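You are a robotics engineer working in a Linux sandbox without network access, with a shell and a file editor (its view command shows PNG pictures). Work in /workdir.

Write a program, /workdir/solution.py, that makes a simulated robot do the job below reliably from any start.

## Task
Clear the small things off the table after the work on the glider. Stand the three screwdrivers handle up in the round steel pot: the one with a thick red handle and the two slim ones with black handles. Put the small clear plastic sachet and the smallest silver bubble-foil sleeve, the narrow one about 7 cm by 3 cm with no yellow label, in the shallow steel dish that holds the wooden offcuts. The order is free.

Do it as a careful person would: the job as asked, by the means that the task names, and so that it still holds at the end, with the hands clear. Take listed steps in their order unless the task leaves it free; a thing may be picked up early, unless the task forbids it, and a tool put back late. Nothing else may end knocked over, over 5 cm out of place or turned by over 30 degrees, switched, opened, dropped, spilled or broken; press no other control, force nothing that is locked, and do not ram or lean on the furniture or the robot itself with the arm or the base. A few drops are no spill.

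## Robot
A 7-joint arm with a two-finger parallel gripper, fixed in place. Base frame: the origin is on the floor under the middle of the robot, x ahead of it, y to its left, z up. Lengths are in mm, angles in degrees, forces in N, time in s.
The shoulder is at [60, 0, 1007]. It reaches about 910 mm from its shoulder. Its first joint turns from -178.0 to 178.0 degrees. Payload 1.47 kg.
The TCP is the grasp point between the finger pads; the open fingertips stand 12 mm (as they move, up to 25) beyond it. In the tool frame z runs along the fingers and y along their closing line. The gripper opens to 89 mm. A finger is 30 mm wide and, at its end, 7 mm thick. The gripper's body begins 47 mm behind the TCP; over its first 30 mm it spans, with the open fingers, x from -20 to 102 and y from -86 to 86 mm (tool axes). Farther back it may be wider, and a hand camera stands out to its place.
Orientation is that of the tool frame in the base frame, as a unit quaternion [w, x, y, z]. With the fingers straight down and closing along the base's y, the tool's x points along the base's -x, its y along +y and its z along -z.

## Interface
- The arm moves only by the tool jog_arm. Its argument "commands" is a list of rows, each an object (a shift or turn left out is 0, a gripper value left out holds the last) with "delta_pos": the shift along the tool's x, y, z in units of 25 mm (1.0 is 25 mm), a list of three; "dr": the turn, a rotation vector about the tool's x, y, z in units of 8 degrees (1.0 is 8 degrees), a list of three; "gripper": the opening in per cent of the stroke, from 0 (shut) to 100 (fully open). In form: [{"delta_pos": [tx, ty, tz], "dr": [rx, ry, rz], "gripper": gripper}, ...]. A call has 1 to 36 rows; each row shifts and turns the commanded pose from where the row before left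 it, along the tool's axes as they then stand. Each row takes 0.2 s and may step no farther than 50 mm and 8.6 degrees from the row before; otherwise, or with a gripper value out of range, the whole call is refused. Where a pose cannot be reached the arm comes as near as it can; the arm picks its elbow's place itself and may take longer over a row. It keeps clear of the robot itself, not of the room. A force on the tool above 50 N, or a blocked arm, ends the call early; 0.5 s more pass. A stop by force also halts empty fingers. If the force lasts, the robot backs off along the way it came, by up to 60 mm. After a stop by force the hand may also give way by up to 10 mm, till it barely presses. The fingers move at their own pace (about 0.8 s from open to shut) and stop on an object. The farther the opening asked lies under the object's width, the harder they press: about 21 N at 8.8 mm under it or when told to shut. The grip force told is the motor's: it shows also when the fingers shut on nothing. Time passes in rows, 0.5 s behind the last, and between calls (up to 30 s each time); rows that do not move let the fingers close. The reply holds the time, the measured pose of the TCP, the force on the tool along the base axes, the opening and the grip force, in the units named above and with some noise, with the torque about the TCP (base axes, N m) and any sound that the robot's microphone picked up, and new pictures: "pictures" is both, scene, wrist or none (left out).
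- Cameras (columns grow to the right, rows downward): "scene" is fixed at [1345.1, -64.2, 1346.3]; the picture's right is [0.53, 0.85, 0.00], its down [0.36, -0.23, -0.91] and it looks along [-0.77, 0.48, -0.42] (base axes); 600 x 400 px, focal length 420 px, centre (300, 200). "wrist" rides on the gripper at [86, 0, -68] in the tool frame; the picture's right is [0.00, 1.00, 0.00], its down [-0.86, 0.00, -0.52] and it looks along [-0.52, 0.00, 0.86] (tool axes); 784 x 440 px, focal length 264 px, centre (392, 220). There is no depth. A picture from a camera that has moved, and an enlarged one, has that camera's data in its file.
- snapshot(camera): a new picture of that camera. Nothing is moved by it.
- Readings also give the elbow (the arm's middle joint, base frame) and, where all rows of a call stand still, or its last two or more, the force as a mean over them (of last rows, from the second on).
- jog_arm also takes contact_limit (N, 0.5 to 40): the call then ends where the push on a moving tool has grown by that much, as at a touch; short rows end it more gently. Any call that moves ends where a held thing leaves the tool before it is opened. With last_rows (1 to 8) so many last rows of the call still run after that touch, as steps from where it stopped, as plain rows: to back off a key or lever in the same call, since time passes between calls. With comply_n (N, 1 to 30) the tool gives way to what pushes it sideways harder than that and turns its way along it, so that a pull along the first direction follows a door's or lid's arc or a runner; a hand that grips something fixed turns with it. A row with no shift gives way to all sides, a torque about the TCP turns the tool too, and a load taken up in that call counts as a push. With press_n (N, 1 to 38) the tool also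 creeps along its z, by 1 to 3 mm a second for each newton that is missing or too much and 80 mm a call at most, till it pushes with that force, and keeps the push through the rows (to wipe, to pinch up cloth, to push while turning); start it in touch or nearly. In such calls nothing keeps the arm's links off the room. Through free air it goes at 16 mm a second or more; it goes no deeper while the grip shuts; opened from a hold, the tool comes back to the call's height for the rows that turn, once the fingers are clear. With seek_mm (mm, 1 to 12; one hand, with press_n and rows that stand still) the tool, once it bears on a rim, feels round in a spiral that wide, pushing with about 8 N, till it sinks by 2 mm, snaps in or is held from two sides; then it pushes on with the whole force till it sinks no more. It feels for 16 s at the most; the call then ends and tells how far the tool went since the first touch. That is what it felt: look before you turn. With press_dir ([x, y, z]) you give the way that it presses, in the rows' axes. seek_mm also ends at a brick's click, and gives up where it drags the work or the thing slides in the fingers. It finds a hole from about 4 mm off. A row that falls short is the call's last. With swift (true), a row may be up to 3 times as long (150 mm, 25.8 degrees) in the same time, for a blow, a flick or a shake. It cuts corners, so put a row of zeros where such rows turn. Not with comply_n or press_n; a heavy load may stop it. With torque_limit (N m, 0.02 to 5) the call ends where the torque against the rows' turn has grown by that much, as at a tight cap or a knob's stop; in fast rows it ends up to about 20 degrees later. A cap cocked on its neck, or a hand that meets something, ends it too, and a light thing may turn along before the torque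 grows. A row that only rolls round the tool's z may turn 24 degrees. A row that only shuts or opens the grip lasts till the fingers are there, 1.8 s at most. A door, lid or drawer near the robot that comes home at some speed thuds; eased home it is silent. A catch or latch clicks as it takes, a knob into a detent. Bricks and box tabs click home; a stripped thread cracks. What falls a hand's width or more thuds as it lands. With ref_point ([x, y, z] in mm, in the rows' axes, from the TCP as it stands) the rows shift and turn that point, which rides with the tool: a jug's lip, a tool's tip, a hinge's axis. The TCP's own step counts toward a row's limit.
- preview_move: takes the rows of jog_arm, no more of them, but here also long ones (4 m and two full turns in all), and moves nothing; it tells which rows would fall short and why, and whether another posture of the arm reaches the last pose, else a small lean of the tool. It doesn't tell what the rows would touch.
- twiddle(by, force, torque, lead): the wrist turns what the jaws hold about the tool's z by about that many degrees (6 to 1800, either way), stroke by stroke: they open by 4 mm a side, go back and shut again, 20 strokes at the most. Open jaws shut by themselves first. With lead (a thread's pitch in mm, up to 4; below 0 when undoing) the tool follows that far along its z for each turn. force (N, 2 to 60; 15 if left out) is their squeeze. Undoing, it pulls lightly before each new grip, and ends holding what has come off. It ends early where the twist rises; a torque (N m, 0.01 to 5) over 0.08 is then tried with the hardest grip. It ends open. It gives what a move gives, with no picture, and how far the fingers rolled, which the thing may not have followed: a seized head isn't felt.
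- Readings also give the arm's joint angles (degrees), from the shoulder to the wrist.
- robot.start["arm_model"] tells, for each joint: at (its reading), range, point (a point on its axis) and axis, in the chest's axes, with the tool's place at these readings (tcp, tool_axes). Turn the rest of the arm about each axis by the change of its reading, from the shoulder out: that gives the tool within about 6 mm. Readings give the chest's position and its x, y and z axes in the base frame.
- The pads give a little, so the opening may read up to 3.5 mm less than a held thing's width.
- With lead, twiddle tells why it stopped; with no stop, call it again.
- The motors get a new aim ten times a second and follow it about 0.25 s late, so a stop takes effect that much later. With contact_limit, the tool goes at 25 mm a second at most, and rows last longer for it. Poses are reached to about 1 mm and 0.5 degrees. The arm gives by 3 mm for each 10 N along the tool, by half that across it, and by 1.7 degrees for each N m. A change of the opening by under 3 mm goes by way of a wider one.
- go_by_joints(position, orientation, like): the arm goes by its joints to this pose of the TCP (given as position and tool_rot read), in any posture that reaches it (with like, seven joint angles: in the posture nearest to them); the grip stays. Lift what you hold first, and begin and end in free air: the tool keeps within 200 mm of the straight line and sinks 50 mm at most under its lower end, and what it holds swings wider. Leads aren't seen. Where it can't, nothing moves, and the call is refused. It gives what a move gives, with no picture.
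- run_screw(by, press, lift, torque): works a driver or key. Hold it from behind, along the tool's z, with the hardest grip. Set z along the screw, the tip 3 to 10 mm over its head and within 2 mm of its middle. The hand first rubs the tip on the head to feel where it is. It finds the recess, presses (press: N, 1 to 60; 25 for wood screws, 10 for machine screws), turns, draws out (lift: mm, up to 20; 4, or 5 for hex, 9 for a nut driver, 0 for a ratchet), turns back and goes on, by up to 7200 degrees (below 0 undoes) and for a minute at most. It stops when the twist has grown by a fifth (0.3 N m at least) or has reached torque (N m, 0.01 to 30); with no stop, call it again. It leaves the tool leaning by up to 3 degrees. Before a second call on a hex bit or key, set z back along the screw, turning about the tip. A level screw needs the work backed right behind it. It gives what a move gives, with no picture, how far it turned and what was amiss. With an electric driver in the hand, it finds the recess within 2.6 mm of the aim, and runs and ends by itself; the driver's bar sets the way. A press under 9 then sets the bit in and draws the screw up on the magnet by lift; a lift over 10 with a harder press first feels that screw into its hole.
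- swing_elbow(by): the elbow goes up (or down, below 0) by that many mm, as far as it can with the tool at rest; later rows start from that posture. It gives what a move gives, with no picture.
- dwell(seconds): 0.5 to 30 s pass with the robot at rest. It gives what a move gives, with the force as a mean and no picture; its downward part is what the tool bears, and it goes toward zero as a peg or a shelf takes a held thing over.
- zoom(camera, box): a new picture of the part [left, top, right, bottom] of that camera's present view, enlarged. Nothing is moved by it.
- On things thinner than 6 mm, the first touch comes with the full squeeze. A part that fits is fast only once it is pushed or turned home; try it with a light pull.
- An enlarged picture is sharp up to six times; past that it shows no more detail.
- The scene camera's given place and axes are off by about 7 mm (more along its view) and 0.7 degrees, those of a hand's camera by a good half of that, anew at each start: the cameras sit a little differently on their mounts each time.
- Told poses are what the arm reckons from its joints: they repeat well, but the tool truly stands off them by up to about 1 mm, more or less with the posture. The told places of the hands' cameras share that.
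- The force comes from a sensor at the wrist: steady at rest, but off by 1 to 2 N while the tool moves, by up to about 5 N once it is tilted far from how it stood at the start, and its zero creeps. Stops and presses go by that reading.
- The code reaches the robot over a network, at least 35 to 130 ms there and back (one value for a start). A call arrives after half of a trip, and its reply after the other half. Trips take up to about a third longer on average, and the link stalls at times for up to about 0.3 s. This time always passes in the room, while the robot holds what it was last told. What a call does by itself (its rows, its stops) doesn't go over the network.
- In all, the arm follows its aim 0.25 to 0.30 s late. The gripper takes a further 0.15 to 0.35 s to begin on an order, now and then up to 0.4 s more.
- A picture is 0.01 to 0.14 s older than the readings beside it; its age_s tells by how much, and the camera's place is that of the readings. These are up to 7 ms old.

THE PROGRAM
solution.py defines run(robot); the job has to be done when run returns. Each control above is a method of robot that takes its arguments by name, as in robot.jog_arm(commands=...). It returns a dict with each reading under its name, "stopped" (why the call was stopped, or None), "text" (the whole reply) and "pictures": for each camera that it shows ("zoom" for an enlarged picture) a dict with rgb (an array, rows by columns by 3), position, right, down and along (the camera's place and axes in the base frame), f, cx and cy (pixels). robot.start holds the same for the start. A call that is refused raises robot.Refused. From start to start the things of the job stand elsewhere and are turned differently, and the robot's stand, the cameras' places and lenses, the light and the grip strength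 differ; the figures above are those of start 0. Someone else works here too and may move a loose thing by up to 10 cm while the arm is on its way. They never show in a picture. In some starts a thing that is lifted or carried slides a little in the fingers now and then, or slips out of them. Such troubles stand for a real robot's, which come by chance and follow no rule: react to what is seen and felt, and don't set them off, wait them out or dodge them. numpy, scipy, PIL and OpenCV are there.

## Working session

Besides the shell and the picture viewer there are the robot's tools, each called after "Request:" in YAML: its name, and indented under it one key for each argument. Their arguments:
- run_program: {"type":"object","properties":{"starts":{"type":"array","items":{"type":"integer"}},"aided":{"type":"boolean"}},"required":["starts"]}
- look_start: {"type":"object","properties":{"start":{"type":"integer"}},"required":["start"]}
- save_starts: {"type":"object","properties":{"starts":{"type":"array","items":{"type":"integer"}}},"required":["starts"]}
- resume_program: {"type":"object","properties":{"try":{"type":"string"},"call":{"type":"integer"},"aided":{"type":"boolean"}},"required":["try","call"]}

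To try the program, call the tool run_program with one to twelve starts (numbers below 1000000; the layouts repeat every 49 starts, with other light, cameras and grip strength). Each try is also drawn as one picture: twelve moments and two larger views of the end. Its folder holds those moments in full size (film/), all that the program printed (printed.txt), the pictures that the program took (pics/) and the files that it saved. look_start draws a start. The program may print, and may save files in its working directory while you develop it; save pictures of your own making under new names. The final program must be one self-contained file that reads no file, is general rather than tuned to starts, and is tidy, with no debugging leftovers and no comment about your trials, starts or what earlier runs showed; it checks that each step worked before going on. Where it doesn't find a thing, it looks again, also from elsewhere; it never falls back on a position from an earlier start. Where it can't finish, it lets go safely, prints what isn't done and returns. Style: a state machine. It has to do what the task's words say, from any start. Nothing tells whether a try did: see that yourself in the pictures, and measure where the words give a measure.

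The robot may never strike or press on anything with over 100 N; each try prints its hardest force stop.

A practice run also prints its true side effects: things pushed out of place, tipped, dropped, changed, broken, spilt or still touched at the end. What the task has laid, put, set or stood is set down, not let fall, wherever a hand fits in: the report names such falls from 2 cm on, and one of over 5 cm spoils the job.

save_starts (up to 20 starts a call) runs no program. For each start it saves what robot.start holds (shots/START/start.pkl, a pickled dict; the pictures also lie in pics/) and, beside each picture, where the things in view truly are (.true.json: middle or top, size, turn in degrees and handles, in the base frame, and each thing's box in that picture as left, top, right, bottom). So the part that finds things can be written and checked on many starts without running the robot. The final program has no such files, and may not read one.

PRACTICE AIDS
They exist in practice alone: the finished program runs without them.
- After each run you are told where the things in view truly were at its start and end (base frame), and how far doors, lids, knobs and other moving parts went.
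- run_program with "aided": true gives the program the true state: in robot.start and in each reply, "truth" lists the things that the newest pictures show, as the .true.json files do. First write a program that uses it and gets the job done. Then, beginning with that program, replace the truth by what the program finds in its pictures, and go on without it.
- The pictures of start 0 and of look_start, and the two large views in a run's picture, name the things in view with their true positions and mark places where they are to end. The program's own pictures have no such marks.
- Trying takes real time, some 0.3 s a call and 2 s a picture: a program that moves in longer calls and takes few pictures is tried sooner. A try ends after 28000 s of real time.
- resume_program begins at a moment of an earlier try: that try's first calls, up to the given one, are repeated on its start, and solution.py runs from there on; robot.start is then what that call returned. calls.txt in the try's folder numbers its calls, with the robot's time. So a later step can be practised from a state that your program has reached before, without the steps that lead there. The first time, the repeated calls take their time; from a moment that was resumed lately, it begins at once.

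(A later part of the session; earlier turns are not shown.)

View /workdir/dev/a.png

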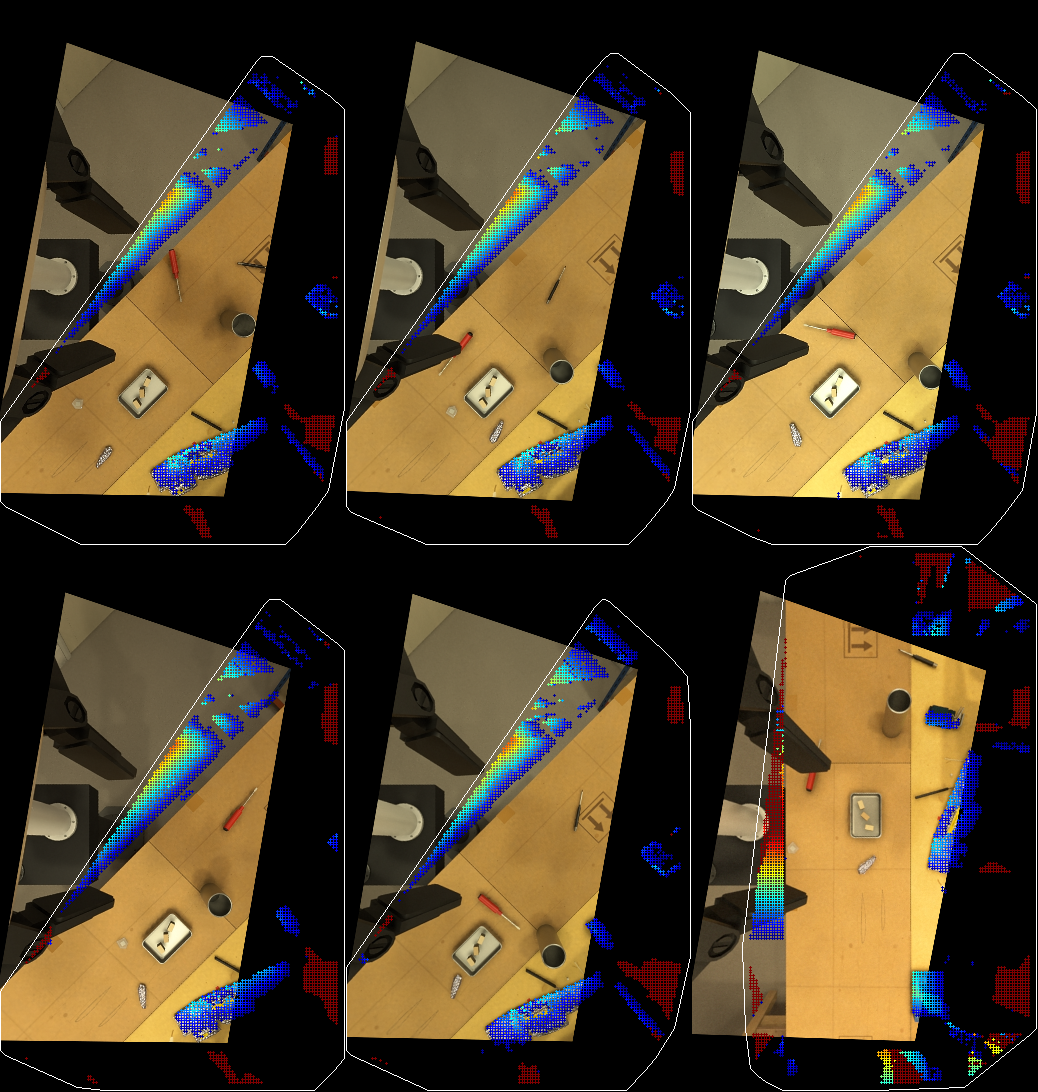

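```bash
cd /workdir && ls -la . src dev runs && wc -l src/*.py && cat build.sh && cat src/1_head.py src/2_vision.py
```

```text
.:
total 104
drwxr-xr-x  9 agent agent  4096 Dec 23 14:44 .
drwxr-xr-x 22 root  root   4096 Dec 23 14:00 ..
drwxr-xr-x  2 agent agent  4096 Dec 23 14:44 __pycache__
-rwxr-xr-x  1 agent agent   228 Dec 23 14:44 build.sh
drwxr-xr-x  2 agent agent  4096 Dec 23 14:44 dev
drwxr-xr-x  2 agent agent  4096 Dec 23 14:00 pics
drwxr-xr-x 20 agent agent  4096 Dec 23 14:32 runs
drwxr-xr-x 38 agent agent  4096 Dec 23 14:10 shots
-rw-r--r--  1 agent agent 62216 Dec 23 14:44 solution.py
drwxr-xr-x  2 agent agent  4096 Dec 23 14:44 src
drwxr-xr-x  3 agent agent  4096 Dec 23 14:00 start0

dev:
total 14104
drwxr-xr-x 2 agent agent    4096 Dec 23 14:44 .
drwxr-xr-x 9 agent agent    4096 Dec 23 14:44 ..
-rw-r--r-- 1 agent agent 1042780 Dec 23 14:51 a.png
-rw-r--r-- 1 agent agent    1697 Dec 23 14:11 base.py
-rw-r--r-- 1 agent agent    4117 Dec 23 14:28 cal.py
-rw-r--r-- 1 agent agent    1137 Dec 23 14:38 ev.py
-rw-r--r-- 1 agent agent    1160 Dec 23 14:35 f.py
-rw-r--r-- 1 agent agent    1984 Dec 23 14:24 k.py
-rw-r--r-- 1 agent agent     867 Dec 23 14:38 lib.py
-rw-r--r-- 1 agent agent 2941601 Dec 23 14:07 m0.png
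-rw-r--r-- 1 agent agent 2883978 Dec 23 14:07 m12.png
-rw-r--r-- 1 agent agent 1116272 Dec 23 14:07 m18.png
-rw-r--r-- 1 agent agent 2937701 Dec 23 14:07 m6.png
-rw-r--r-- 1 agent agent 3453814 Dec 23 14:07 s0.png
-rw-r--r-- 1 agent agent     994 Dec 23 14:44 sp.py
-rw-r--r-- 1 agent agent    2535 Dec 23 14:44 spy.py
-rw-r--r-- 1 agent agent    1219 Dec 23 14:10 tab.py

runs:
total 80
drwxr-xr-x 20 agent agent 4096 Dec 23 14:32 .
drwxr-xr-x  9 agent agent 4096 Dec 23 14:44 ..
drwxr-xr-x  4 agent agent 4096 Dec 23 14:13 003_start2
drwxr-xr-x  4 agent agent 4096 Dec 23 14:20 004_start2
drwxr-xr-x  4 agent agent 4096 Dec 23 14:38 005_start0
drwxr-xr-x  4 agent agent 4096 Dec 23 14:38 005_start18
drwxr-xr-x  4 agent agent 4096 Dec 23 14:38 005_start29
drwxr-xr-x  4 agent agent 4096 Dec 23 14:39 005_start5
drwxr-xr-x  4 agent agent 4096 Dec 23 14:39 006_start1
drwxr-xr-x  4 agent agent 4096 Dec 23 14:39 006_start10
drwxr-xr-x  4 agent agent 4096 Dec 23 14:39 006_start17
drwxr-xr-x  4 agent agent 4096 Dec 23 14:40 006_start21
drwxr-xr-x  4 agent agent 4096 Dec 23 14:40 006_start25
drwxr-xr-x  4 agent agent 4096 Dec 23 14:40 006_start28
drwxr-xr-x  4 agent agent 4096 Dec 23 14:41 006_start3
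drwxr-xr-x  4 agent agent 4096 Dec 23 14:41 006_start33
drwxr-xr-x  4 agent agent 4096 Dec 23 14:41 006_start34
drwxr-xr-x  4 agent agent 4096 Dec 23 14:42 006_start6
drwxr-xr-x  4 agent agent 4096 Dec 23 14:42 006_start67
drwxr-xr-x  4 agent agent 4096 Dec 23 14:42 006_start7

src:
total 80
drwxr-xr-x 2 agent agent  4096 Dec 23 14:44 .
drwxr-xr-x 9 agent agent  4096 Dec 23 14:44 ..
-rw-r--r-- 1 agent agent  4138 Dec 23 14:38 1_head.py
-rw-r--r-- 1 agent agent 19127 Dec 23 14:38 2_vision.py
-rw-r--r-- 1 agent agent   836 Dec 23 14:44 3_hold.py
-rw-r--r-- 1 agent agent  7218 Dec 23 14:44 4_space.py
-rw-r--r-- 1 agent agent  4356 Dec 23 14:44 5_arm.py
-rw-r--r-- 1 agent agent 24006 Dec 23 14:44 6_job.py
  146 src/1_head.py
  382 src/2_vision.py
   23 src/3_hold.py
  136 src/4_space.py
  111 src/5_arm.py
  497 src/6_job.py
 1295 total
#!/bin/bash
# ./build.sh [dev]  : concatenates src/ into solution.py; "dev" appends the logging spy
cd /workdir; cat src/[0-9]_*.py > solution.py
[ "$1" = dev ] && cat dev/spy.py >> solution.py
python3 -m py_compile solution.py
"""Clears the glider table: three screwdrivers into the pot, sachet and sleeve into the dish.

Lengths are in mm and angles in degrees, in the robot's base frame unless stated.
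A pose is (x, y, z, yaw, tilt): at tilt 0 the fingers point down and the hand camera
lies towards yaw; a positive tilt swings the fingertips towards yaw.
"""
import itertools
from dataclasses import dataclass
from enum import Enum, auto

import cv2
import numpy as np
from scipy import ndimage
from scipy.optimize import least_squares
from scipy.spatial import cKDTree
from scipy.spatial.transform import Rotation


# ---------------------------------------------------------------- the things

@dataclass(frozen=True)
class Vessel:
    name: str
    length: float
    width: float
    height: float
    floor: float


@dataclass(frozen=True)
class Driver:
    """A screwdriver. Places along it are measured from the butt of the handle."""
    name: str
    colour: str
    length: float
    width: float
    neck_width: float
    body_from: float
    neck_from: float
    shaft_from: float
    grip_at: float
    balance_at: float


@dataclass(frozen=True)
class Packet:
    name: str
    length: float
    width: float
    height: float
    glitters: bool


POT = Vessel("steel pot", 60, 60, 80, 4)
DISH = Vessel("steel dish", 128, 88, 18, 4)
HEX_DRIVER = Driver("all-black screwdriver", "black", 115, 8.4, 8.4, 0, 100, 100, 11, 48)
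FINE_DRIVER = Driver("steel-capped black screwdriver", "black", 125, 8, 5.5, 12, 71, 79, 19, 48)
RED_DRIVER = Driver("red screwdriver", "red", 155, 18, 10, 3, 72, 88, 18, 50)
SLEEVE = Packet("foil sleeve", 73, 25, 9, True)
SACHET = Packet("clear sachet", 32, 26, 4, False)

# Short screwdrivers go first, so that the fingers stay above those already standing.
ORDER = (HEX_DRIVER, FINE_DRIVER, RED_DRIVER, SLEEVE, SACHET)


@dataclass
class Sighting:
    """Where a thing lies. For a screwdriver, xy is its butt and yaw points to its tip."""
    xy: np.ndarray
    yaw: float
    score: float
    outline: np.ndarray = None
    sure: bool = True


# ------------------------------------------------------------------ geometry

UP = np.array([0.0, 0.0, 1.0])
SHOULDER = np.array([60.0, 0.0, 1007.0])
STROKE = 89.0
PAD_HALF_WIDTH = 15.0


def wrap(angle):
    return (angle + 180.0) % 360.0 - 180.0


def heading(yaw):
    angle = np.radians(yaw)
    return np.stack([np.cos(angle), np.sin(angle)], axis=-1)


def bearing(vector):
    return np.degrees(np.arctan2(vector[1], vector[0]))


def turned(points, yaw):
    return np.asarray(points) @ np.array([heading(yaw), heading(yaw + 90.0)])


def polar(place):
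    """Distance and bearing of a place from the arm's first axis."""
    offset = place[:2] - SHOULDER[:2]
    return np.linalg.norm(offset), bearing(offset)


def polar_pose(radius, azimuth, z, twist, tilt):
    return np.r_[SHOULDER[:2] + radius * heading(azimuth), z, azimuth + twist, tilt]


def axes_of(poses):
    """Tool axes, as matrix columns, of one pose or of an array of poses."""
    angles = np.asarray(poses)[..., 3:5] * [1.0, -1.0]
    return Rotation.from_euler("ZY", angles, degrees=True).as_matrix() * [1.0, -1.0, -1.0]


def pose_with(tool_point, place, yaw, tilt):
    """The pose that brings a point of the tool frame to a place."""
    pose = np.r_[place, yaw, tilt]
    pose[:3] -= axes_of(pose) @ tool_point
    return pose


def shifted(pose, offset):
    return pose + np.r_[offset, 0.0, 0.0]


def subdivide(route, step, turn):
    """Poses along a route, its first left out, at most step and turn apart."""
    poses = []
    for start, end in zip(route, route[1:]):
        change = end - start
        parts = max(np.linalg.norm(change[:3]) / step, np.linalg.norm(change[3:]) / turn, 1.0)
        poses.extend(np.linspace(start, end, int(np.ceil(parts)) + 1)[1:])
    return np.array(poses)


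def fingertip_z(opening):
    """How far the fingertips stand beyond the TCP."""
    return np.interp(opening, [27, 36, 45, 53, 71, 89], [25.5, 25.0, 24.0, 22.9, 18.6, 12.4])


def lattice(*ranges):
    return np.stack(np.meshgrid(*ranges, indexing="ij"), axis=-1).reshape(-1, len(ranges))


# ------------------------------------------------------------------ pictures

WORK_MIDDLE = np.array([450.0, 0.0])
WORK_HALF_SIZE = np.array([520.0, 820.0])
WORK_RADIUS = 880.0


class View:
    """A picture from the hand camera, with the camera's corrected place."""

    def __init__(self, picture, arm, mount, border=2.0):
        self.rgb = picture["rgb"]
        self.lens = np.array([[picture["f"], 0.0, picture["cx"] - 0.5],
                              [0.0, picture["f"], picture["cy"] - 0.5],
                              [0.0, 0.0, 1.0]])
        self.told_origin = np.array(picture["position"], float)
        self.told_axes = np.column_stack([picture["right"], picture["down"], picture["along"]])
        self.tcp, self.tool_axes, self.opening = arm.position, arm.axes, arm.opening
        self.settle(mount, border)

    def frame(self, mount):
        """Origin and axes for a mount error: shift and rotation vector in camera axes."""
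        turn = Rotation.from_rotvec(mount[3:6], degrees=True).as_matrix()
        return self.told_origin + self.told_axes @ mount[:3], self.told_axes @ turn

    def settle(self, mount, border=2.0):
        """Applies the mount error and masks the pixels that the hand covers."""
        self.origin, self.axes = self.frame(mount)
        self.open_pixels = np.full(self.rgb.shape[:2], 255, np.uint8)
        inner, tip = self.opening / 2 - border / 2, fingertip_z(self.opening) + border
        outer = self.opening / 2 + border
        sections = [[(inner, tip), (outer + 13, tip), (outer + 14, tip - 45), (inner, tip - 45)],
                    [(inner, tip - 38), (outer + 22, tip - 38), (outer + 56, tip - 58),
                     (outer + 56, -50), (0, -50), (inner - 8, tip - 48)]]
        parts = [[(x, side * y, z) for y, z in section for x in (-15 - border, 15 + border)]
                 for section in sections for side in (-1, 1)]
        parts.append(lattice([-30 - border, 20], [-70, 70], [-50, -42 + border]))
        for part in parts:
            pixels = self.project(self.tcp + np.array(part) @ self.tool_axes.T)
            cv2.fillConvexPoly(self.open_pixels, cv2.convexHull(pixels.astype(np.int32)), 0)

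    def project(self, points):
        rays = (points - self.origin) @ self.axes @ self.lens.T
        return rays[..., :2] / np.maximum(rays[..., 2:], 1e-3)

    def relevel(self, xy, from_z, to_z):
        """Follows lines of sight from one level plane to another."""
        share = (self.origin[2] - to_z) / (self.origin[2] - from_z)
        return self.origin[:2] + (xy - self.origin[:2]) * share

    def on_plane(self, image, corner, z, size, mm):
        """An image in this view's pixels, redrawn on a level plane; nought where out of view."""
        plane = np.column_stack([[mm, 0, 0], [0, mm, 0], np.r_[corner, z] - self.origin])
        warp = self.lens @ self.axes.T @ plane
        result = cv2.warpPerspective(image, warp, size,
                                     flags=cv2.INTER_LINEAR | cv2.WARP_INVERSE_MAP)
        depth = warp[2, 0] * np.arange(size[0]) + warp[2, 1] * np.arange(size[1])[:, None]
        result[depth + warp[2, 2] <= 0] = 0
        return result


class Patch:
    """A view redrawn from straight above, with columns along x and rows along y."""

    def __init__(self, view, z, middle, half_size, mm):
        self.view, self.z, self.mm = view, z, mm
        self.corner = middle - half_size
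        size = tuple(int(n) for n in np.ones(2) * 2 * half_size / mm)
        self.rgb = view.on_plane(view.rgb, self.corner, z, size, mm).astype(np.float32)
        self.seen = view.on_plane(view.open_pixels, self.corner, z, size, mm) == 255

    def to_base(self, pixels):
        return self.corner + np.asarray(pixels) * self.mm

    def sample(self, image, places):
        pixels = (places - self.corner) / self.mm
        return ndimage.map_coordinates(np.asarray(image, np.float32),
                                       [pixels[..., 1], pixels[..., 0]], order=1)

    def morph(self, mask, operation, diameter):
        size = int(diameter / self.mm) | 1
        disc = cv2.getStructuringElement(cv2.MORPH_ELLIPSE, (size, size))
        return cv2.morphologyEx(mask.astype(np.uint8), operation, disc) > 0


def tones(rgb):
    """Greyness (blue over red), redness (red over green) and lightness, as logarithms."""
    red, green, blue = cv2.split(np.log(rgb.astype(np.float32) + 8.0))
    return cv2.merge([blue - red, red - green, red])


@dataclass
class Table:
    z: float
    tone: np.ndarray

    def shows_in(self, tone):
        """Which pixels have the colour of the table's covering, lit or shaded."""
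        grey, red, light = cv2.split(tone - self.tone)
        return (np.abs(grey + 0.04) < 0.26) & (np.abs(red) < 0.25) & (light > -1.1)


class TonePatch(Patch):
    """A patch whose tones are measured against the bare table nearby."""

    def __init__(self, view, table, height, middle, half_size, mm):
        super().__init__(view, table.z + height, middle, half_size, mm)
        self.table = table
        tone = tones(cv2.GaussianBlur(self.rgb, (0, 0), 0.7))
        bare = (table.shows_in(tone) & self.seen).astype(np.float32)
        weighted = np.dstack([(tone - table.tone) * bare[..., None], bare])
        small = cv2.resize(weighted, None, fx=mm / 5, fy=mm / 5, interpolation=cv2.INTER_AREA)
        small = cv2.GaussianBlur(small, (0, 0), 4)
        ground = cv2.resize(small[..., :3] / (small[..., 3:] + 0.002), bare.shape[::-1])
        self.grey, self.red, self.light = cv2.split(
            (tone - table.tone - ground) * self.seen[..., None])

    def blobs(self, mask, least, most):
        """Outlines of the wholly visible regions of a mask with an area in the given range."""
        contours, nesting = cv2.findContours(mask.astype(np.uint8), cv2.RETR_CCOMP,
                                             cv2.CHAIN_APPROX_NONE)
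        inner = self.morph(self.seen, cv2.MORPH_ERODE, 3)
        inner[[0, -1], :] = inner[:, [0, -1]] = False
        for index, contour in enumerate(contours):
            columns, rows = contour[:, 0].T
            if (nesting[0, index, 3] < 0 and inner[rows, columns].all()
                    and least < cv2.contourArea(contour) * self.mm ** 2 < most):
                yield self.to_base(contour[:, 0])


# --------------------------------------------------------------- calibration

def fine_detail(view, z, mm):
    patch = Patch(view, z, WORK_MIDDLE, WORK_HALF_SIZE, mm)
    light = np.log(patch.rgb.mean(axis=2) + 10.0)
    detail = cv2.GaussianBlur(light, (0, 0), 1) - cv2.GaussianBlur(light, (0, 0), 5)
    return detail, cv2.erode(patch.seen.astype(np.uint8), np.ones((15, 15)))


def agreement(views, z):
    """How well the views coincide on a level plane."""
    layers = [np.clip(detail, -0.2, 0.2) * seen
              for detail, seen in (fine_detail(view, z, 5.0) for view in views)]
    return (sum(layers) ** 2).sum() / (sum((layer ** 2).sum() for layer in layers) + 1e-6)


def sharp_peak(scores):
    """The subpixel place of a clear maximum of a correlation, or None."""
    row, column = np.unravel_index(scores.argmax(), scores.shape)
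    near = scores[row - 1:row + 2, column - 1:column + 2].astype(float)
    if scores.max() < 0.75 or near.shape != (3, 3):
        return None
    slope = np.array([near[1, 2] - near[1, 0], near[2, 1] - near[0, 1]]) / 2
    mixed = (near[2, 2] + near[0, 0] - near[0, 2] - near[2, 0]) / 4
    curve = np.array([[near[1, 2] + near[1, 0] - 2 * near[1, 1], mixed],
                      [mixed, near[2, 1] + near[0, 1] - 2 * near[1, 1]]])
    if np.linalg.eigvalsh(curve)[1] > -0.02:
        return None
    return np.array([column, row]) - np.linalg.solve(curve, slope)


def shared_marks(views, z, reach, mm=1.5, half=12):
    """Yields marks seen in two views: the views' numbers and the mark's place in each."""
    details = [fine_detail(view, z, mm) for view in views]
    wide = half + reach
    for pair in itertools.combinations(range(len(views)), 2):
        (first, first_seen), (second, second_seen) = (details[index] for index in pair)
        both = cv2.erode(first_seen & second_seen, np.ones((2 * half + 1,) * 2))
        both = np.pad(both[wide:-wide, wide:-wide], wide)
        corners = cv2.goodFeaturesToTrack(np.clip(first, -0.06, 0.06), 120, 0.01, 14,
                                          mask=both, blockSize=9)
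        for x, y in [] if corners is None else corners[:, 0].astype(int):
            peak = sharp_peak(cv2.matchTemplate(
                second[y - wide:y + wide + 1, x - wide:x + wide + 1],
                first[y - half:y + half + 1, x - half:x + half + 1], cv2.TM_CCOEFF_NORMED))
            if peak is not None:
                pixels = np.array([[x, y], peak + [x - reach, y - reach]])
                yield pair, np.c_[WORK_MIDDLE - WORK_HALF_SIZE + pixels * mm, [z, z]]


def calibrate(views):
    """The camera's mount error and the table, from marks that several views share, or None."""
    levels = SHOULDER[2] + np.arange(-400.0, -40.0, 10.0)
    guess = np.r_[np.zeros(6), max(levels, key=lambda z: agreement(views, z))]

    def gaps(values, numbers, rays):
        origins, axes = (np.array(part)[numbers] for part in zip(*(v.frame(values) for v in views)))
        lines = np.einsum("npij,npj->npi", axes, rays)
        hits = origins + lines * (values[6] - origins[..., 2:]) / lines[..., 2:]
        return hits[:, 0, :2] - hits[:, 1, :2]

    def residuals(values, numbers, rays, weights):
        return np.r_[(gaps(values, numbers, rays) * weights).ravel(), values[:3] / 8, values[3:6]]

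    for reach in (14, 4):
        marks = list(shared_marks(views, guess[6], reach))
        if len(marks) < 40:
            return None
        numbers, places = (np.array(part) for part in zip(*marks))
        rays = np.array([[(place - views[n].origin) @ views[n].axes for n, place in zip(*mark)]
                         for mark in marks])
        for scale in (8, 4, 2, 1, 0.5, 0.5, 0.5):
            weights = 1 / (1 + (gaps(guess, numbers, rays) ** 2).sum(1, keepdims=True) / scale ** 2)
            guess = least_squares(residuals, guess, args=(numbers, rays, weights)).x
        for view in views:
            view.settle(guess)
    smooth = [tones(cv2.medianBlur(view.rgb, 21)) for view in views]
    flat = weights[:, 0] > 0.3
    samples = [smooth[n][tuple(views[n].project(place).astype(int)[::-1])]
               for n, place in zip(numbers[flat, 0], places[flat, 0])]
    if len(samples) < 25:
        return None
    return guess[:6], Table(guess[6], np.median(samples, axis=0))


# ------------------------------------------------------------------- finders

def narrowest_box(outline):
    """Middle, yaw of the long side, length and width of the narrowest box round an outline."""
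    yaws = np.arange(0.0, 180.0, 0.5)
    yaw = yaws[np.ptp(outline @ heading(yaws + 90.0).T, axis=0).argmin()]
    local = turned(outline, -yaw)
    return (turned((local.min(0) + local.max(0)) / 2, yaw), yaw, *np.ptp(local, axis=0))


def long_axis(outline):
    """Centroid and yaw of the long axis of the area inside an outline."""
    moments = cv2.moments(outline.astype(np.float32))
    yaw = bearing([moments["mu20"] - moments["mu02"], 2 * moments["mu11"]]) / 2
    return np.array([moments["m10"], moments["m01"]]) / moments["m00"], yaw


def likeness(*errors):
    """One for no error, falling off as errors pass one tolerance each."""
    return float(np.exp(-0.5 * np.sum(np.square(errors))))


def shaft_evidence(patch, driver, end, yaw):
    """How clearly a thin line runs on from one end of a handle."""
    shaft = driver.length - driver.shaft_from
    local = lattice(np.arange(driver.body_from + 2.0, shaft - 2.0), np.arange(-6.0, 6.1, 0.5))
    places = (end + turned(local, yaw)).reshape(-1, 25, 2)
    grey, light = patch.sample(patch.grey, places), patch.sample(patch.light, places)
    greyer = grey[:, 7:-7] - np.maximum(grey[:, :-14], grey[:, 14:])
    darker = np.minimum(light[:, :-14], light[:, 14:]) - light[:, 7:-7]
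    return np.median(greyer + np.clip(darker, 0.0, 0.15) / 2, axis=0).max()


def find_drivers(patch, driver):
    if driver.colour == "red":
        masks = [patch.morph(patch.red > 0.45, cv2.MORPH_CLOSE, 3)]
    else:
        masks = [(patch.light < level) & (patch.red < 0.2) for level in (-0.6, -0.85)]
        masks = [patch.morph(mask, cv2.MORPH_CLOSE, 2) for mask in masks]
        masks = [mask & ~patch.morph(mask, cv2.MORPH_OPEN, 16) for mask in masks]
    handle = driver.shaft_from - driver.body_from
    area = handle * driver.width
    for mask in masks:
        for outline in patch.blobs(patch.morph(mask, cv2.MORPH_OPEN, 3.6), area / 3, area * 2):
            outline = patch.view.relevel(outline, patch.z, patch.table.z + driver.width / 2)
            centroid, yaw = long_axis(outline)
            local = turned(outline - centroid, -yaw)
            length, width = np.ptp(local[:, 0]), 2 * np.median(np.abs(local[:, 1])) + patch.mm
            middle = centroid + heading(yaw) * (local[:, 0].min() + length / 2)
            ahead, behind = (shaft_evidence(patch, driver, middle + heading(a) * length / 2, a)
                             for a in (yaw, yaw + 180.0))
            yaw = yaw if ahead > behind else wrap(yaw + 180.0)
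            score = likeness((length - handle) / 8, (width - driver.width) / 2.5)
            yield Sighting(middle - heading(yaw) * (driver.body_from + handle / 2), yaw, score,
                           sure=abs(ahead - behind) > 0.06)


def find_packets(patch, packet):
    area = packet.length * packet.width
    if packet.glitters:
        masks = [patch.grey > 0.27, (patch.grey > 0.35) & (patch.light > -0.7)]
    else:
        masks = [(patch.grey > level) & (patch.light > -0.3) for level in (0.14, 0.2)]
    for mask in masks:
        mask = patch.morph(patch.morph(mask, cv2.MORPH_CLOSE, 2), cv2.MORPH_OPEN, 5)
        for outline in patch.blobs(mask, 0.4 * area, 1.3 * area):
            middle, yaw, length, width = narrowest_box(outline)
            core = middle + turned(lattice(np.arange(-8.0, 9.0), np.arange(-6.0, 7.0)), yaw)
            light, grey = patch.sample(patch.light, core), patch.sample(patch.grey, core)
            score = likeness((length - packet.length) / 6, (width - packet.width) / 4)
            if (light.std() > 0.1) != packet.glitters:
                score *= 0.5
            if grey.mean() < 0.3 or light.mean() < -0.7:
                continue
            outline = patch.view.relevel(outline, patch.z, patch.table.z + packet.height / 2)
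            centroid, axis_yaw = long_axis(outline)
            yaw = axis_yaw if length > 2 * width else yaw
            yield Sighting(centroid, yaw, score, turned(outline - centroid, -yaw))


def find_dishes(patch, dish):
    area = dish.length * dish.width
    for neck in (2, 30):
        steel = patch.morph(patch.grey > 0.35, cv2.MORPH_OPEN, 2)
        steel = patch.morph(filled(steel, area / 3 / patch.mm ** 2), cv2.MORPH_OPEN, neck)
        for outline in patch.blobs(steel, 0.75 * area, 1.3 * area):
            middle, yaw, length, width = narrowest_box(outline)
            floor = middle + turned(lattice(np.arange(-50, 51, 5), np.arange(-30, 31, 5)), yaw)
            if np.median(patch.sample(patch.light, floor)) > -0.8:
                yield Sighting(middle, yaw,
                               likeness((length - dish.length) / 6, (width - dish.width) / 6))


def filled(mask, largest):
    """The mask with its holes of up to the given number of pixels filled."""
    _, labels, stats, _ = cv2.connectedComponentsWithStats((~mask).astype(np.uint8), connectivity=4)
    return mask | (stats[:, cv2.CC_STAT_AREA] <= largest)[labels]


def find_pots(patch, pot):
    radius = pot.width / 2
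    span = np.arange(-int(38 / patch.mm), int(38 / patch.mm) + 1) * patch.mm
    distance = np.hypot(span, span[:, None])
    steel, seen = (patch.grey > 0.4).astype(np.float32), patch.seen.astype(np.float32)
    shares = []
    for ring in (np.abs(distance - radius + 4) < 2.5, np.abs(distance - radius - 4.5) < 2.5):
        ring = (ring / ring.sum()).astype(np.float32)
        shares.append(cv2.filter2D(steel, -1, ring) / np.maximum(cv2.filter2D(seen, -1, ring), 0.4))
    response = shares[0] - shares[1]
    peaks = (response > 0.4) & (response == ndimage.maximum_filter(response, len(span)))
    spokes, radii = heading(np.arange(0.0, 360.0, 5.0)), np.arange(radius - 7, radius + 7, 0.25)
    for middle in patch.to_base(np.argwhere(peaks)[:, ::-1]):
        places = middle + spokes[:, None] * radii[:, None]
        fall = -ndimage.gaussian_filter1d(patch.sample(patch.grey, places), 3, axis=1, order=1)
        visible = patch.sample(patch.seen, places).min(axis=1) > 0.99
        usable = visible & (fall.max(axis=1) > 0.012)
        edge = places[np.arange(len(spokes)), fall.argmax(axis=1)][usable]
        if len(edge) < 20:
            continue
        fit = least_squares(lambda c, e=edge: np.linalg.norm(e - c, axis=1) - radius + 0.3,
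                            middle, loss="cauchy", f_scale=0.7)
        on_circle = np.count_nonzero(np.abs(fit.fun) < 1.3)
        yield Sighting(fit.x, 0.0, (on_circle / max(visible.sum(), 30)) ** 2)


def find(view, table, things, middle=WORK_MIDDLE, half_size=WORK_HALF_SIZE, mm=1.0):
    """For each thing, its sightings within reach in one view, the best first."""
    patches, found = {}, {}
    for thing in things:
        height = thing.height if isinstance(thing, Vessel) else 4.0
        if height not in patches:
            patches[height] = TonePatch(view, table, height, middle, half_size, mm)
        finder = (find_drivers if isinstance(thing, Driver) else
                  find_packets if isinstance(thing, Packet) else
                  find_pots if thing is POT else find_dishes)
        sightings = [sighting for sighting in finder(patches[height], thing)
                     if sighting.score > 0.25 and polar(sighting.xy)[0] < WORK_RADIUS]
        found[thing] = []
        for sighting in sorted(sightings, key=lambda s: -s.score):
            if all(apart(thing, sighting, other) > 20 for other in found[thing]):
                found[thing].append(sighting)
    return found


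def middle_of(thing, sighting):
    """The middle of a thing; for a screwdriver, that of its coloured handle."""
    if isinstance(thing, Driver):
        return sighting.xy + heading(sighting.yaw) * (thing.body_from + thing.shaft_from) / 2
    return sighting.xy


def apart(thing, first, second):
    return np.linalg.norm(middle_of(thing, first) - middle_of(thing, second))


def vote(thing, sightings):
    """One sighting for each place where views saw the thing, the best supported first."""
    groups = []
    for sighting in sorted(sightings, key=lambda s: -s.score - s.sure):
        group = next((g for g in groups if apart(thing, g[0], sighting) < 12), None)
        if group is None:
            groups.append([sighting])
        else:
            group.append(sighting)
    return [group[0] for group in sorted(groups, key=lambda g: -sum(s.score for s in g))]
```

```bash
cd /workdir && cat src/3_hold.py src/4_space.py src/5_arm.py
```

```text
# --------------------------------------------------------- things in the hand

@dataclass
class Hold:
    """A gripped thing in the tool frame: a screwdriver's butt or a packet's middle, and its axis."""
    thing: object
    origin: np.ndarray
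    axis: np.ndarray
    opening: float
    outline: np.ndarray = None

    def tip(self):
        return self.origin + self.axis * self.thing.length

    def balls(self):
        if isinstance(self.thing, Packet):
            edge = self.outline[::max(1, len(self.outline) // 12)]
            return np.c_[edge, np.tile([self.origin[2], self.thing.height / 2], (len(edge), 1))]
        along = np.linspace(0.0, self.thing.length, 12)
        radii = np.where(along < self.thing.shaft_from, self.thing.width / 2, 2.0)
        return np.c_[self.origin + np.outer(along, self.axis), radii]


# ---------------------------------------------------------------- free space

def hand_balls(opening):
    """Balls (x, y, z, radius) in the tool frame that cover fingers, body, camera and wrist."""
    half, tip = opening / 2, fingertip_z(opening)
    side = [(x, half + 3.5, tip - 4, 4) for x in (-11, 0, 11)]
    side += [(x, half + 6, tip - back, 7) for x in (-8, 8) for back in (14, 28)]
    side += [(0, half + 12, tip - 45, 14), (0, half + 28, tip - 57, 13),
             (0, half + 42, tip - 67, 14), (90, 20, -78, 22)]
    side += [(0, 25, z, 32) for z in (-72, -100, -130)]
    middle = [(-42, 0, -96, 26), (55, 0, -103, 15)] + [(0, 0, z, 48) for z in (-165, -205, -245)]
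    return np.vstack([side, np.array(side) * [1, -1, 1, 1], middle])


def wrist_of(poses):
    """Where the arm's last joint and the end of its forearm lie, roughly, at these poses."""
    poses = np.atleast_2d(poses)
    along = axes_of(poses)[:, :, 2]
    joint = poses[:, :3] - 247.0 * along
    inward = (SHOULDER - joint) * [1.0, 1.0, 0.0]
    inward -= along * (inward * along).sum(axis=1, keepdims=True)
    return joint, joint + 76.0 * inward / (np.linalg.norm(inward, axis=1, keepdims=True) + 1e-6)


def body_points(thing, sighting):
    """Points on a thing that lies or stands on the table, with z from the table."""
    if isinstance(thing, Driver):
        local = lattice(np.arange(0.0, thing.length + 1, 5), [-0.4, 0.4], [0.8])
        local[:, 1] *= np.where(local[:, 0] < thing.shaft_from, thing.width, 3.0)
        local[:, 2] *= thing.width
    elif thing is POT:
        angles, levels = lattice(np.arange(0, 360, 12), np.arange(8, thing.height + 1, 8)).T
        local = np.c_[heading(angles) * thing.width / 2, levels]
    else:
        local = lattice(np.linspace(-0.5, 0.5, 21) * thing.length,
                        np.linspace(-0.5, 0.5, 15) * thing.width, [thing.height])
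    return np.c_[sighting.xy + turned(local[:, :2], sighting.yaw), local[:, 2]]


class Space:
    """The table's extent and what stands on it, from where views show no bare table."""

    CELL = 8.0

    def __init__(self, views, table, places):
        self.table = table
        corner = WORK_MIDDLE - WORK_HALF_SIZE
        size = tuple(int(n) for n in 2 * WORK_HALF_SIZE / self.CELL)
        masks = []
        for view in views:
            bare = table.shows_in(tones(cv2.medianBlur(view.rgb, 3))).astype(np.uint8)
            masks.append(cv2.morphologyEx(bare, cv2.MORPH_CLOSE, np.ones((4, 4))) * view.open_pixels)

        def seen_through(height):
            return np.any([view.on_plane(mask, corner, table.z + height, size, self.CELL) > 200
                           for view, mask in zip(views, masks)], axis=0)

        ground = ndimage.binary_opening(seen_through(0.0), iterations=2).astype(np.uint8)
        regions, _ = cv2.findContours(ground, cv2.RETR_EXTERNAL, cv2.CHAIN_APPROX_SIMPLE)
        hull = cv2.convexHull(max(regions, key=cv2.contourArea))
        self.edge = (corner + hull[:, 0] * self.CELL).astype(np.float32)
        standing = ndimage.binary_erosion(cv2.fillConvexPoly(ground * 0, hull, 1), iterations=3)
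        cells = corner + lattice(np.arange(size[1]), np.arange(size[0]))[:, ::-1] * self.CELL
        for thing, sighting in places.items():
            distance, _ = cKDTree(body_points(thing, sighting)[:, :2]).query(cells)
            standing &= distance.reshape(standing.shape) > (31 if thing is POT else 10)
        layers = []
        for height in np.arange(4.0, 330.0, self.CELL):
            standing &= ~seen_through(height)
            layers.append(np.c_[cells[standing.ravel()], np.full(standing.sum(), height)])
        self.clutter = np.vstack(layers)
        self.obstacles = None

    def arrange(self, places, pot_top):
        """Sets the obstacles: the clutter, the given things and what sticks out of the pot."""
        points = [self.clutter] + [body_points(*item) for item in places.items()]
        if POT in places:
            angles, levels = lattice(np.arange(0, 360, 15), np.arange(pot_top, POT.height, -10)).T
            points.append(np.c_[places[POT].xy + heading(angles) * levels[:, None] / 3, levels])
        self.obstacles = cKDTree(np.vstack(points) + UP * self.table.z)

    def inside(self, xy):
        """How far a place lies inside the table's edge."""
        return cv2.pointPolygonTest(self.edge, (float(xy[0]), float(xy[1])), True)

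    def clearance(self, poses, opening, hold=None, with_table=False):
        """For each pose, the least gap between obstacles and the hand with what it holds."""
        poses = np.atleast_2d(poses)
        balls = np.vstack([hand_balls(opening)] + ([hold.balls()] if hold else []))
        centres = poses[:, None, :3] + np.einsum("nij,bj->nbi", axes_of(poses), balls[:, :3])
        centres = np.concatenate([centres, wrist_of(poses)[1][:, None]], axis=1)
        distance, _ = self.obstacles.query(centres, distance_upper_bound=110.0)
        if with_table:
            distance = np.minimum(distance, centres[..., 2] - self.table.z)
        return np.minimum(distance - np.r_[balls[:, 3], 55.0], 50.0).min(axis=1)


class DishPlan:
    """The free floor of the dish, from a close view of it."""

    MM = 0.5

    def __init__(self, view, table, sighting):
        self.sighting = sighting
        self.patch = TonePatch(view, table, DISH.height - 3, sighting.xy, 95.0, self.MM)
        rows, columns = np.indices(self.patch.seen.shape)
        local = turned(self.patch.to_base(np.dstack([columns, rows])) - sighting.xy, -sighting.yaw)
        self.to_wall = (np.array([DISH.length, DISH.width]) / 2 - 6 - np.abs(local)).min(axis=2)
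        steel = np.median(self.patch.grey[self.to_wall > 0])
        wood = self.patch.morph(self.patch.grey < 0.68 * steel, cv2.MORPH_OPEN, 5)
        self.wood = wood & (self.to_wall > 0)

    def spots(self, hold, laid):
        """Places (room in mm, x, y, yaw) for the TCP to lay a packet, the best for each yaw.

        laid holds outlines of what already lies there, in the dish's own frame.
        """
        taken = self.wood.astype(np.uint8)
        for outline in laid:
            places = self.sighting.xy + turned(outline, self.sighting.yaw)
            cv2.fillPoly(taken, [((places - self.patch.corner) / self.MM).astype(np.int32)], 1)
        to_things = (ndimage.distance_transform_edt(taken == 0)
                     - ndimage.distance_transform_edt(taken)) * self.MM
        room = np.minimum(to_things, self.to_wall)
        half = hold.opening / 2 + 2
        finger = np.array([(x, half + y) for x in (-15, -7, 0, 7, 15) for y in (-2, 6)]
                          + [(x, half + 9) for x in (-8, 0, 8)])
        packet = hold.outline[::max(1, len(hold.outline) // 40)]
        footprint = np.vstack([finger, -finger, packet, packet / 2]) * [1, -1]
        places = self.sighting.xy + turned(lattice(np.arange(-45, 46, 1.5), np.arange(-27, 28, 1.5)),
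                                           self.sighting.yaw)
        for yaw in self.sighting.yaw + np.arange(0.0, 360.0, 7.5):
            least = self.patch.sample(room, places[:, None] + turned(footprint, yaw)).min(axis=1)
            yield (least.max(), *places[least.argmax()], yaw)


# ------------------------------------------------------------------- the arm

class Setback(Exception):
    """A step did not work out."""


class Arm:
    def __init__(self, robot):
        self.robot = robot
        self.reading = robot.start

    @property
    def position(self):
        return np.array(self.reading["position"], float)

    @property
    def axes(self):
        return Rotation.from_quat(np.roll(self.reading["tool_rot"], -1)).as_matrix()

    @property
    def opening(self):
        return self.reading["opening"]

    @property
    def joints(self):
        return np.array(self.reading["joint angles"], float)

    @property
    def pose(self):
        axes = self.axes
        return np.r_[self.position, bearing(axes[:, 1]) + 90.0, bearing([-axes[2, 2], axes[2, 0]])]

    def rows(self, route, step, turn):
        """Rows along a route from the present pose; its yaws run on from the present yaw."""
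        position, axes, rows = self.position, self.axes, []
        for pose in subdivide([self.pose, *route], step, turn):
            target = axes_of(pose)
            spin = Rotation.from_matrix(axes.T @ target).as_rotvec(degrees=True)
            rows.append({"delta_pos": (axes.T @ (pose[:3] - position) / 25.0).tolist(),
                         "dr": (spin / 8.0).tolist()})
            position, axes = pose[:3], target
        return rows

    def windings(self, goal):
        """The goal with its yaw reached either way round, the kinder way for the wrist first."""
        here, joints = self.pose, self.joints
        roll = joints[6] + joints[4] * np.cos(np.radians(joints[5]))
        swing = polar(wrist_of(goal)[0][0])[1] - polar(wrist_of(here)[0][0])[1]
        turns = wrap(goal[3] - here[3]) + np.array([-360.0, 0.0, 360.0])
        rolls = np.abs(roll + swing - turns)
        return [np.r_[goal[:3], here[3] + turns[index], goal[4]]
                for index in np.argsort(rolls) if rolls[index] < 215.0]

    def reaches(self, route):
        rows = self.rows(route, 120.0, 20.0)
        try:
            return "fall short" not in self.robot.preview_move(commands=rows)["text"]
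        except self.robot.Refused:
            return False

    def jog(self, rows, **options):
        """Runs rows; returns why they were stopped, or None."""
        for first in range(0, len(rows), 36):
            self.reading = self.robot.jog_arm(commands=rows[first:first + 36], **options)
            if self.reading["stopped"]:
                break
        return self.reading["stopped"]

    def follow(self, route, step=30.0, opening=None):
        rows = self.rows(route, step, 7.0) + [{}, {}]
        if opening is not None:
            rows[0]["gripper"] = 100.0 * opening / STROKE
        stopped = self.jog(rows)
        if stopped or np.linalg.norm(self.position - route[-1][:3]) > 8.0:
            raise Setback(stopped or "the arm fell short")

    def nearby(self, pose):
        """The pose with its yaw reached the short way round."""
        yaw = self.pose[3]
        return np.r_[pose[:3], yaw + wrap(pose[3] - yaw), pose[4]]

    def move(self, pose, step=20.0, opening=None):
        self.follow([self.nearby(pose)], step, opening)

    def shift(self, offset, step=12.0):
        self.move(shifted(self.pose, offset), step)

    def feel(self, pose, step):
        """Moves towards a pose until something is touched; returns whether it was."""
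        return bool(self.jog(self.rows([self.nearby(pose)], step, 2.0), contact_limit=3.0))

    def grip(self, opening):
        self.jog([{"gripper": float(np.clip(100.0 * opening / STROKE, 0.0, 100.0))}, {}, {}])

    def is_twisted(self):
        return abs(self.joints[2]) > 40.0 or abs(self.joints[4]) > 80.0

    def untwist(self, pose):
        """Goes by the joints to a pose in free air, with the elbow up and the wrist plain."""
        azimuth = polar(pose)[1]
        self.reading = self.robot.go_by_joints(
            position=pose[:3].tolist(),
            orientation=np.roll(Rotation.from_matrix(axes_of(pose)).as_quat(), 1).tolist(),
            like=[azimuth, -15.0, 0.0, 110.0, 0.0, 80.0, wrap(azimuth - pose[3])])

    def picture(self, box=None):
        if box is None:
            return self.robot.snapshot(camera="wrist")["pictures"]["wrist"]
        return self.robot.zoom(camera="wrist", box=box)["pictures"]["zoom"]
```

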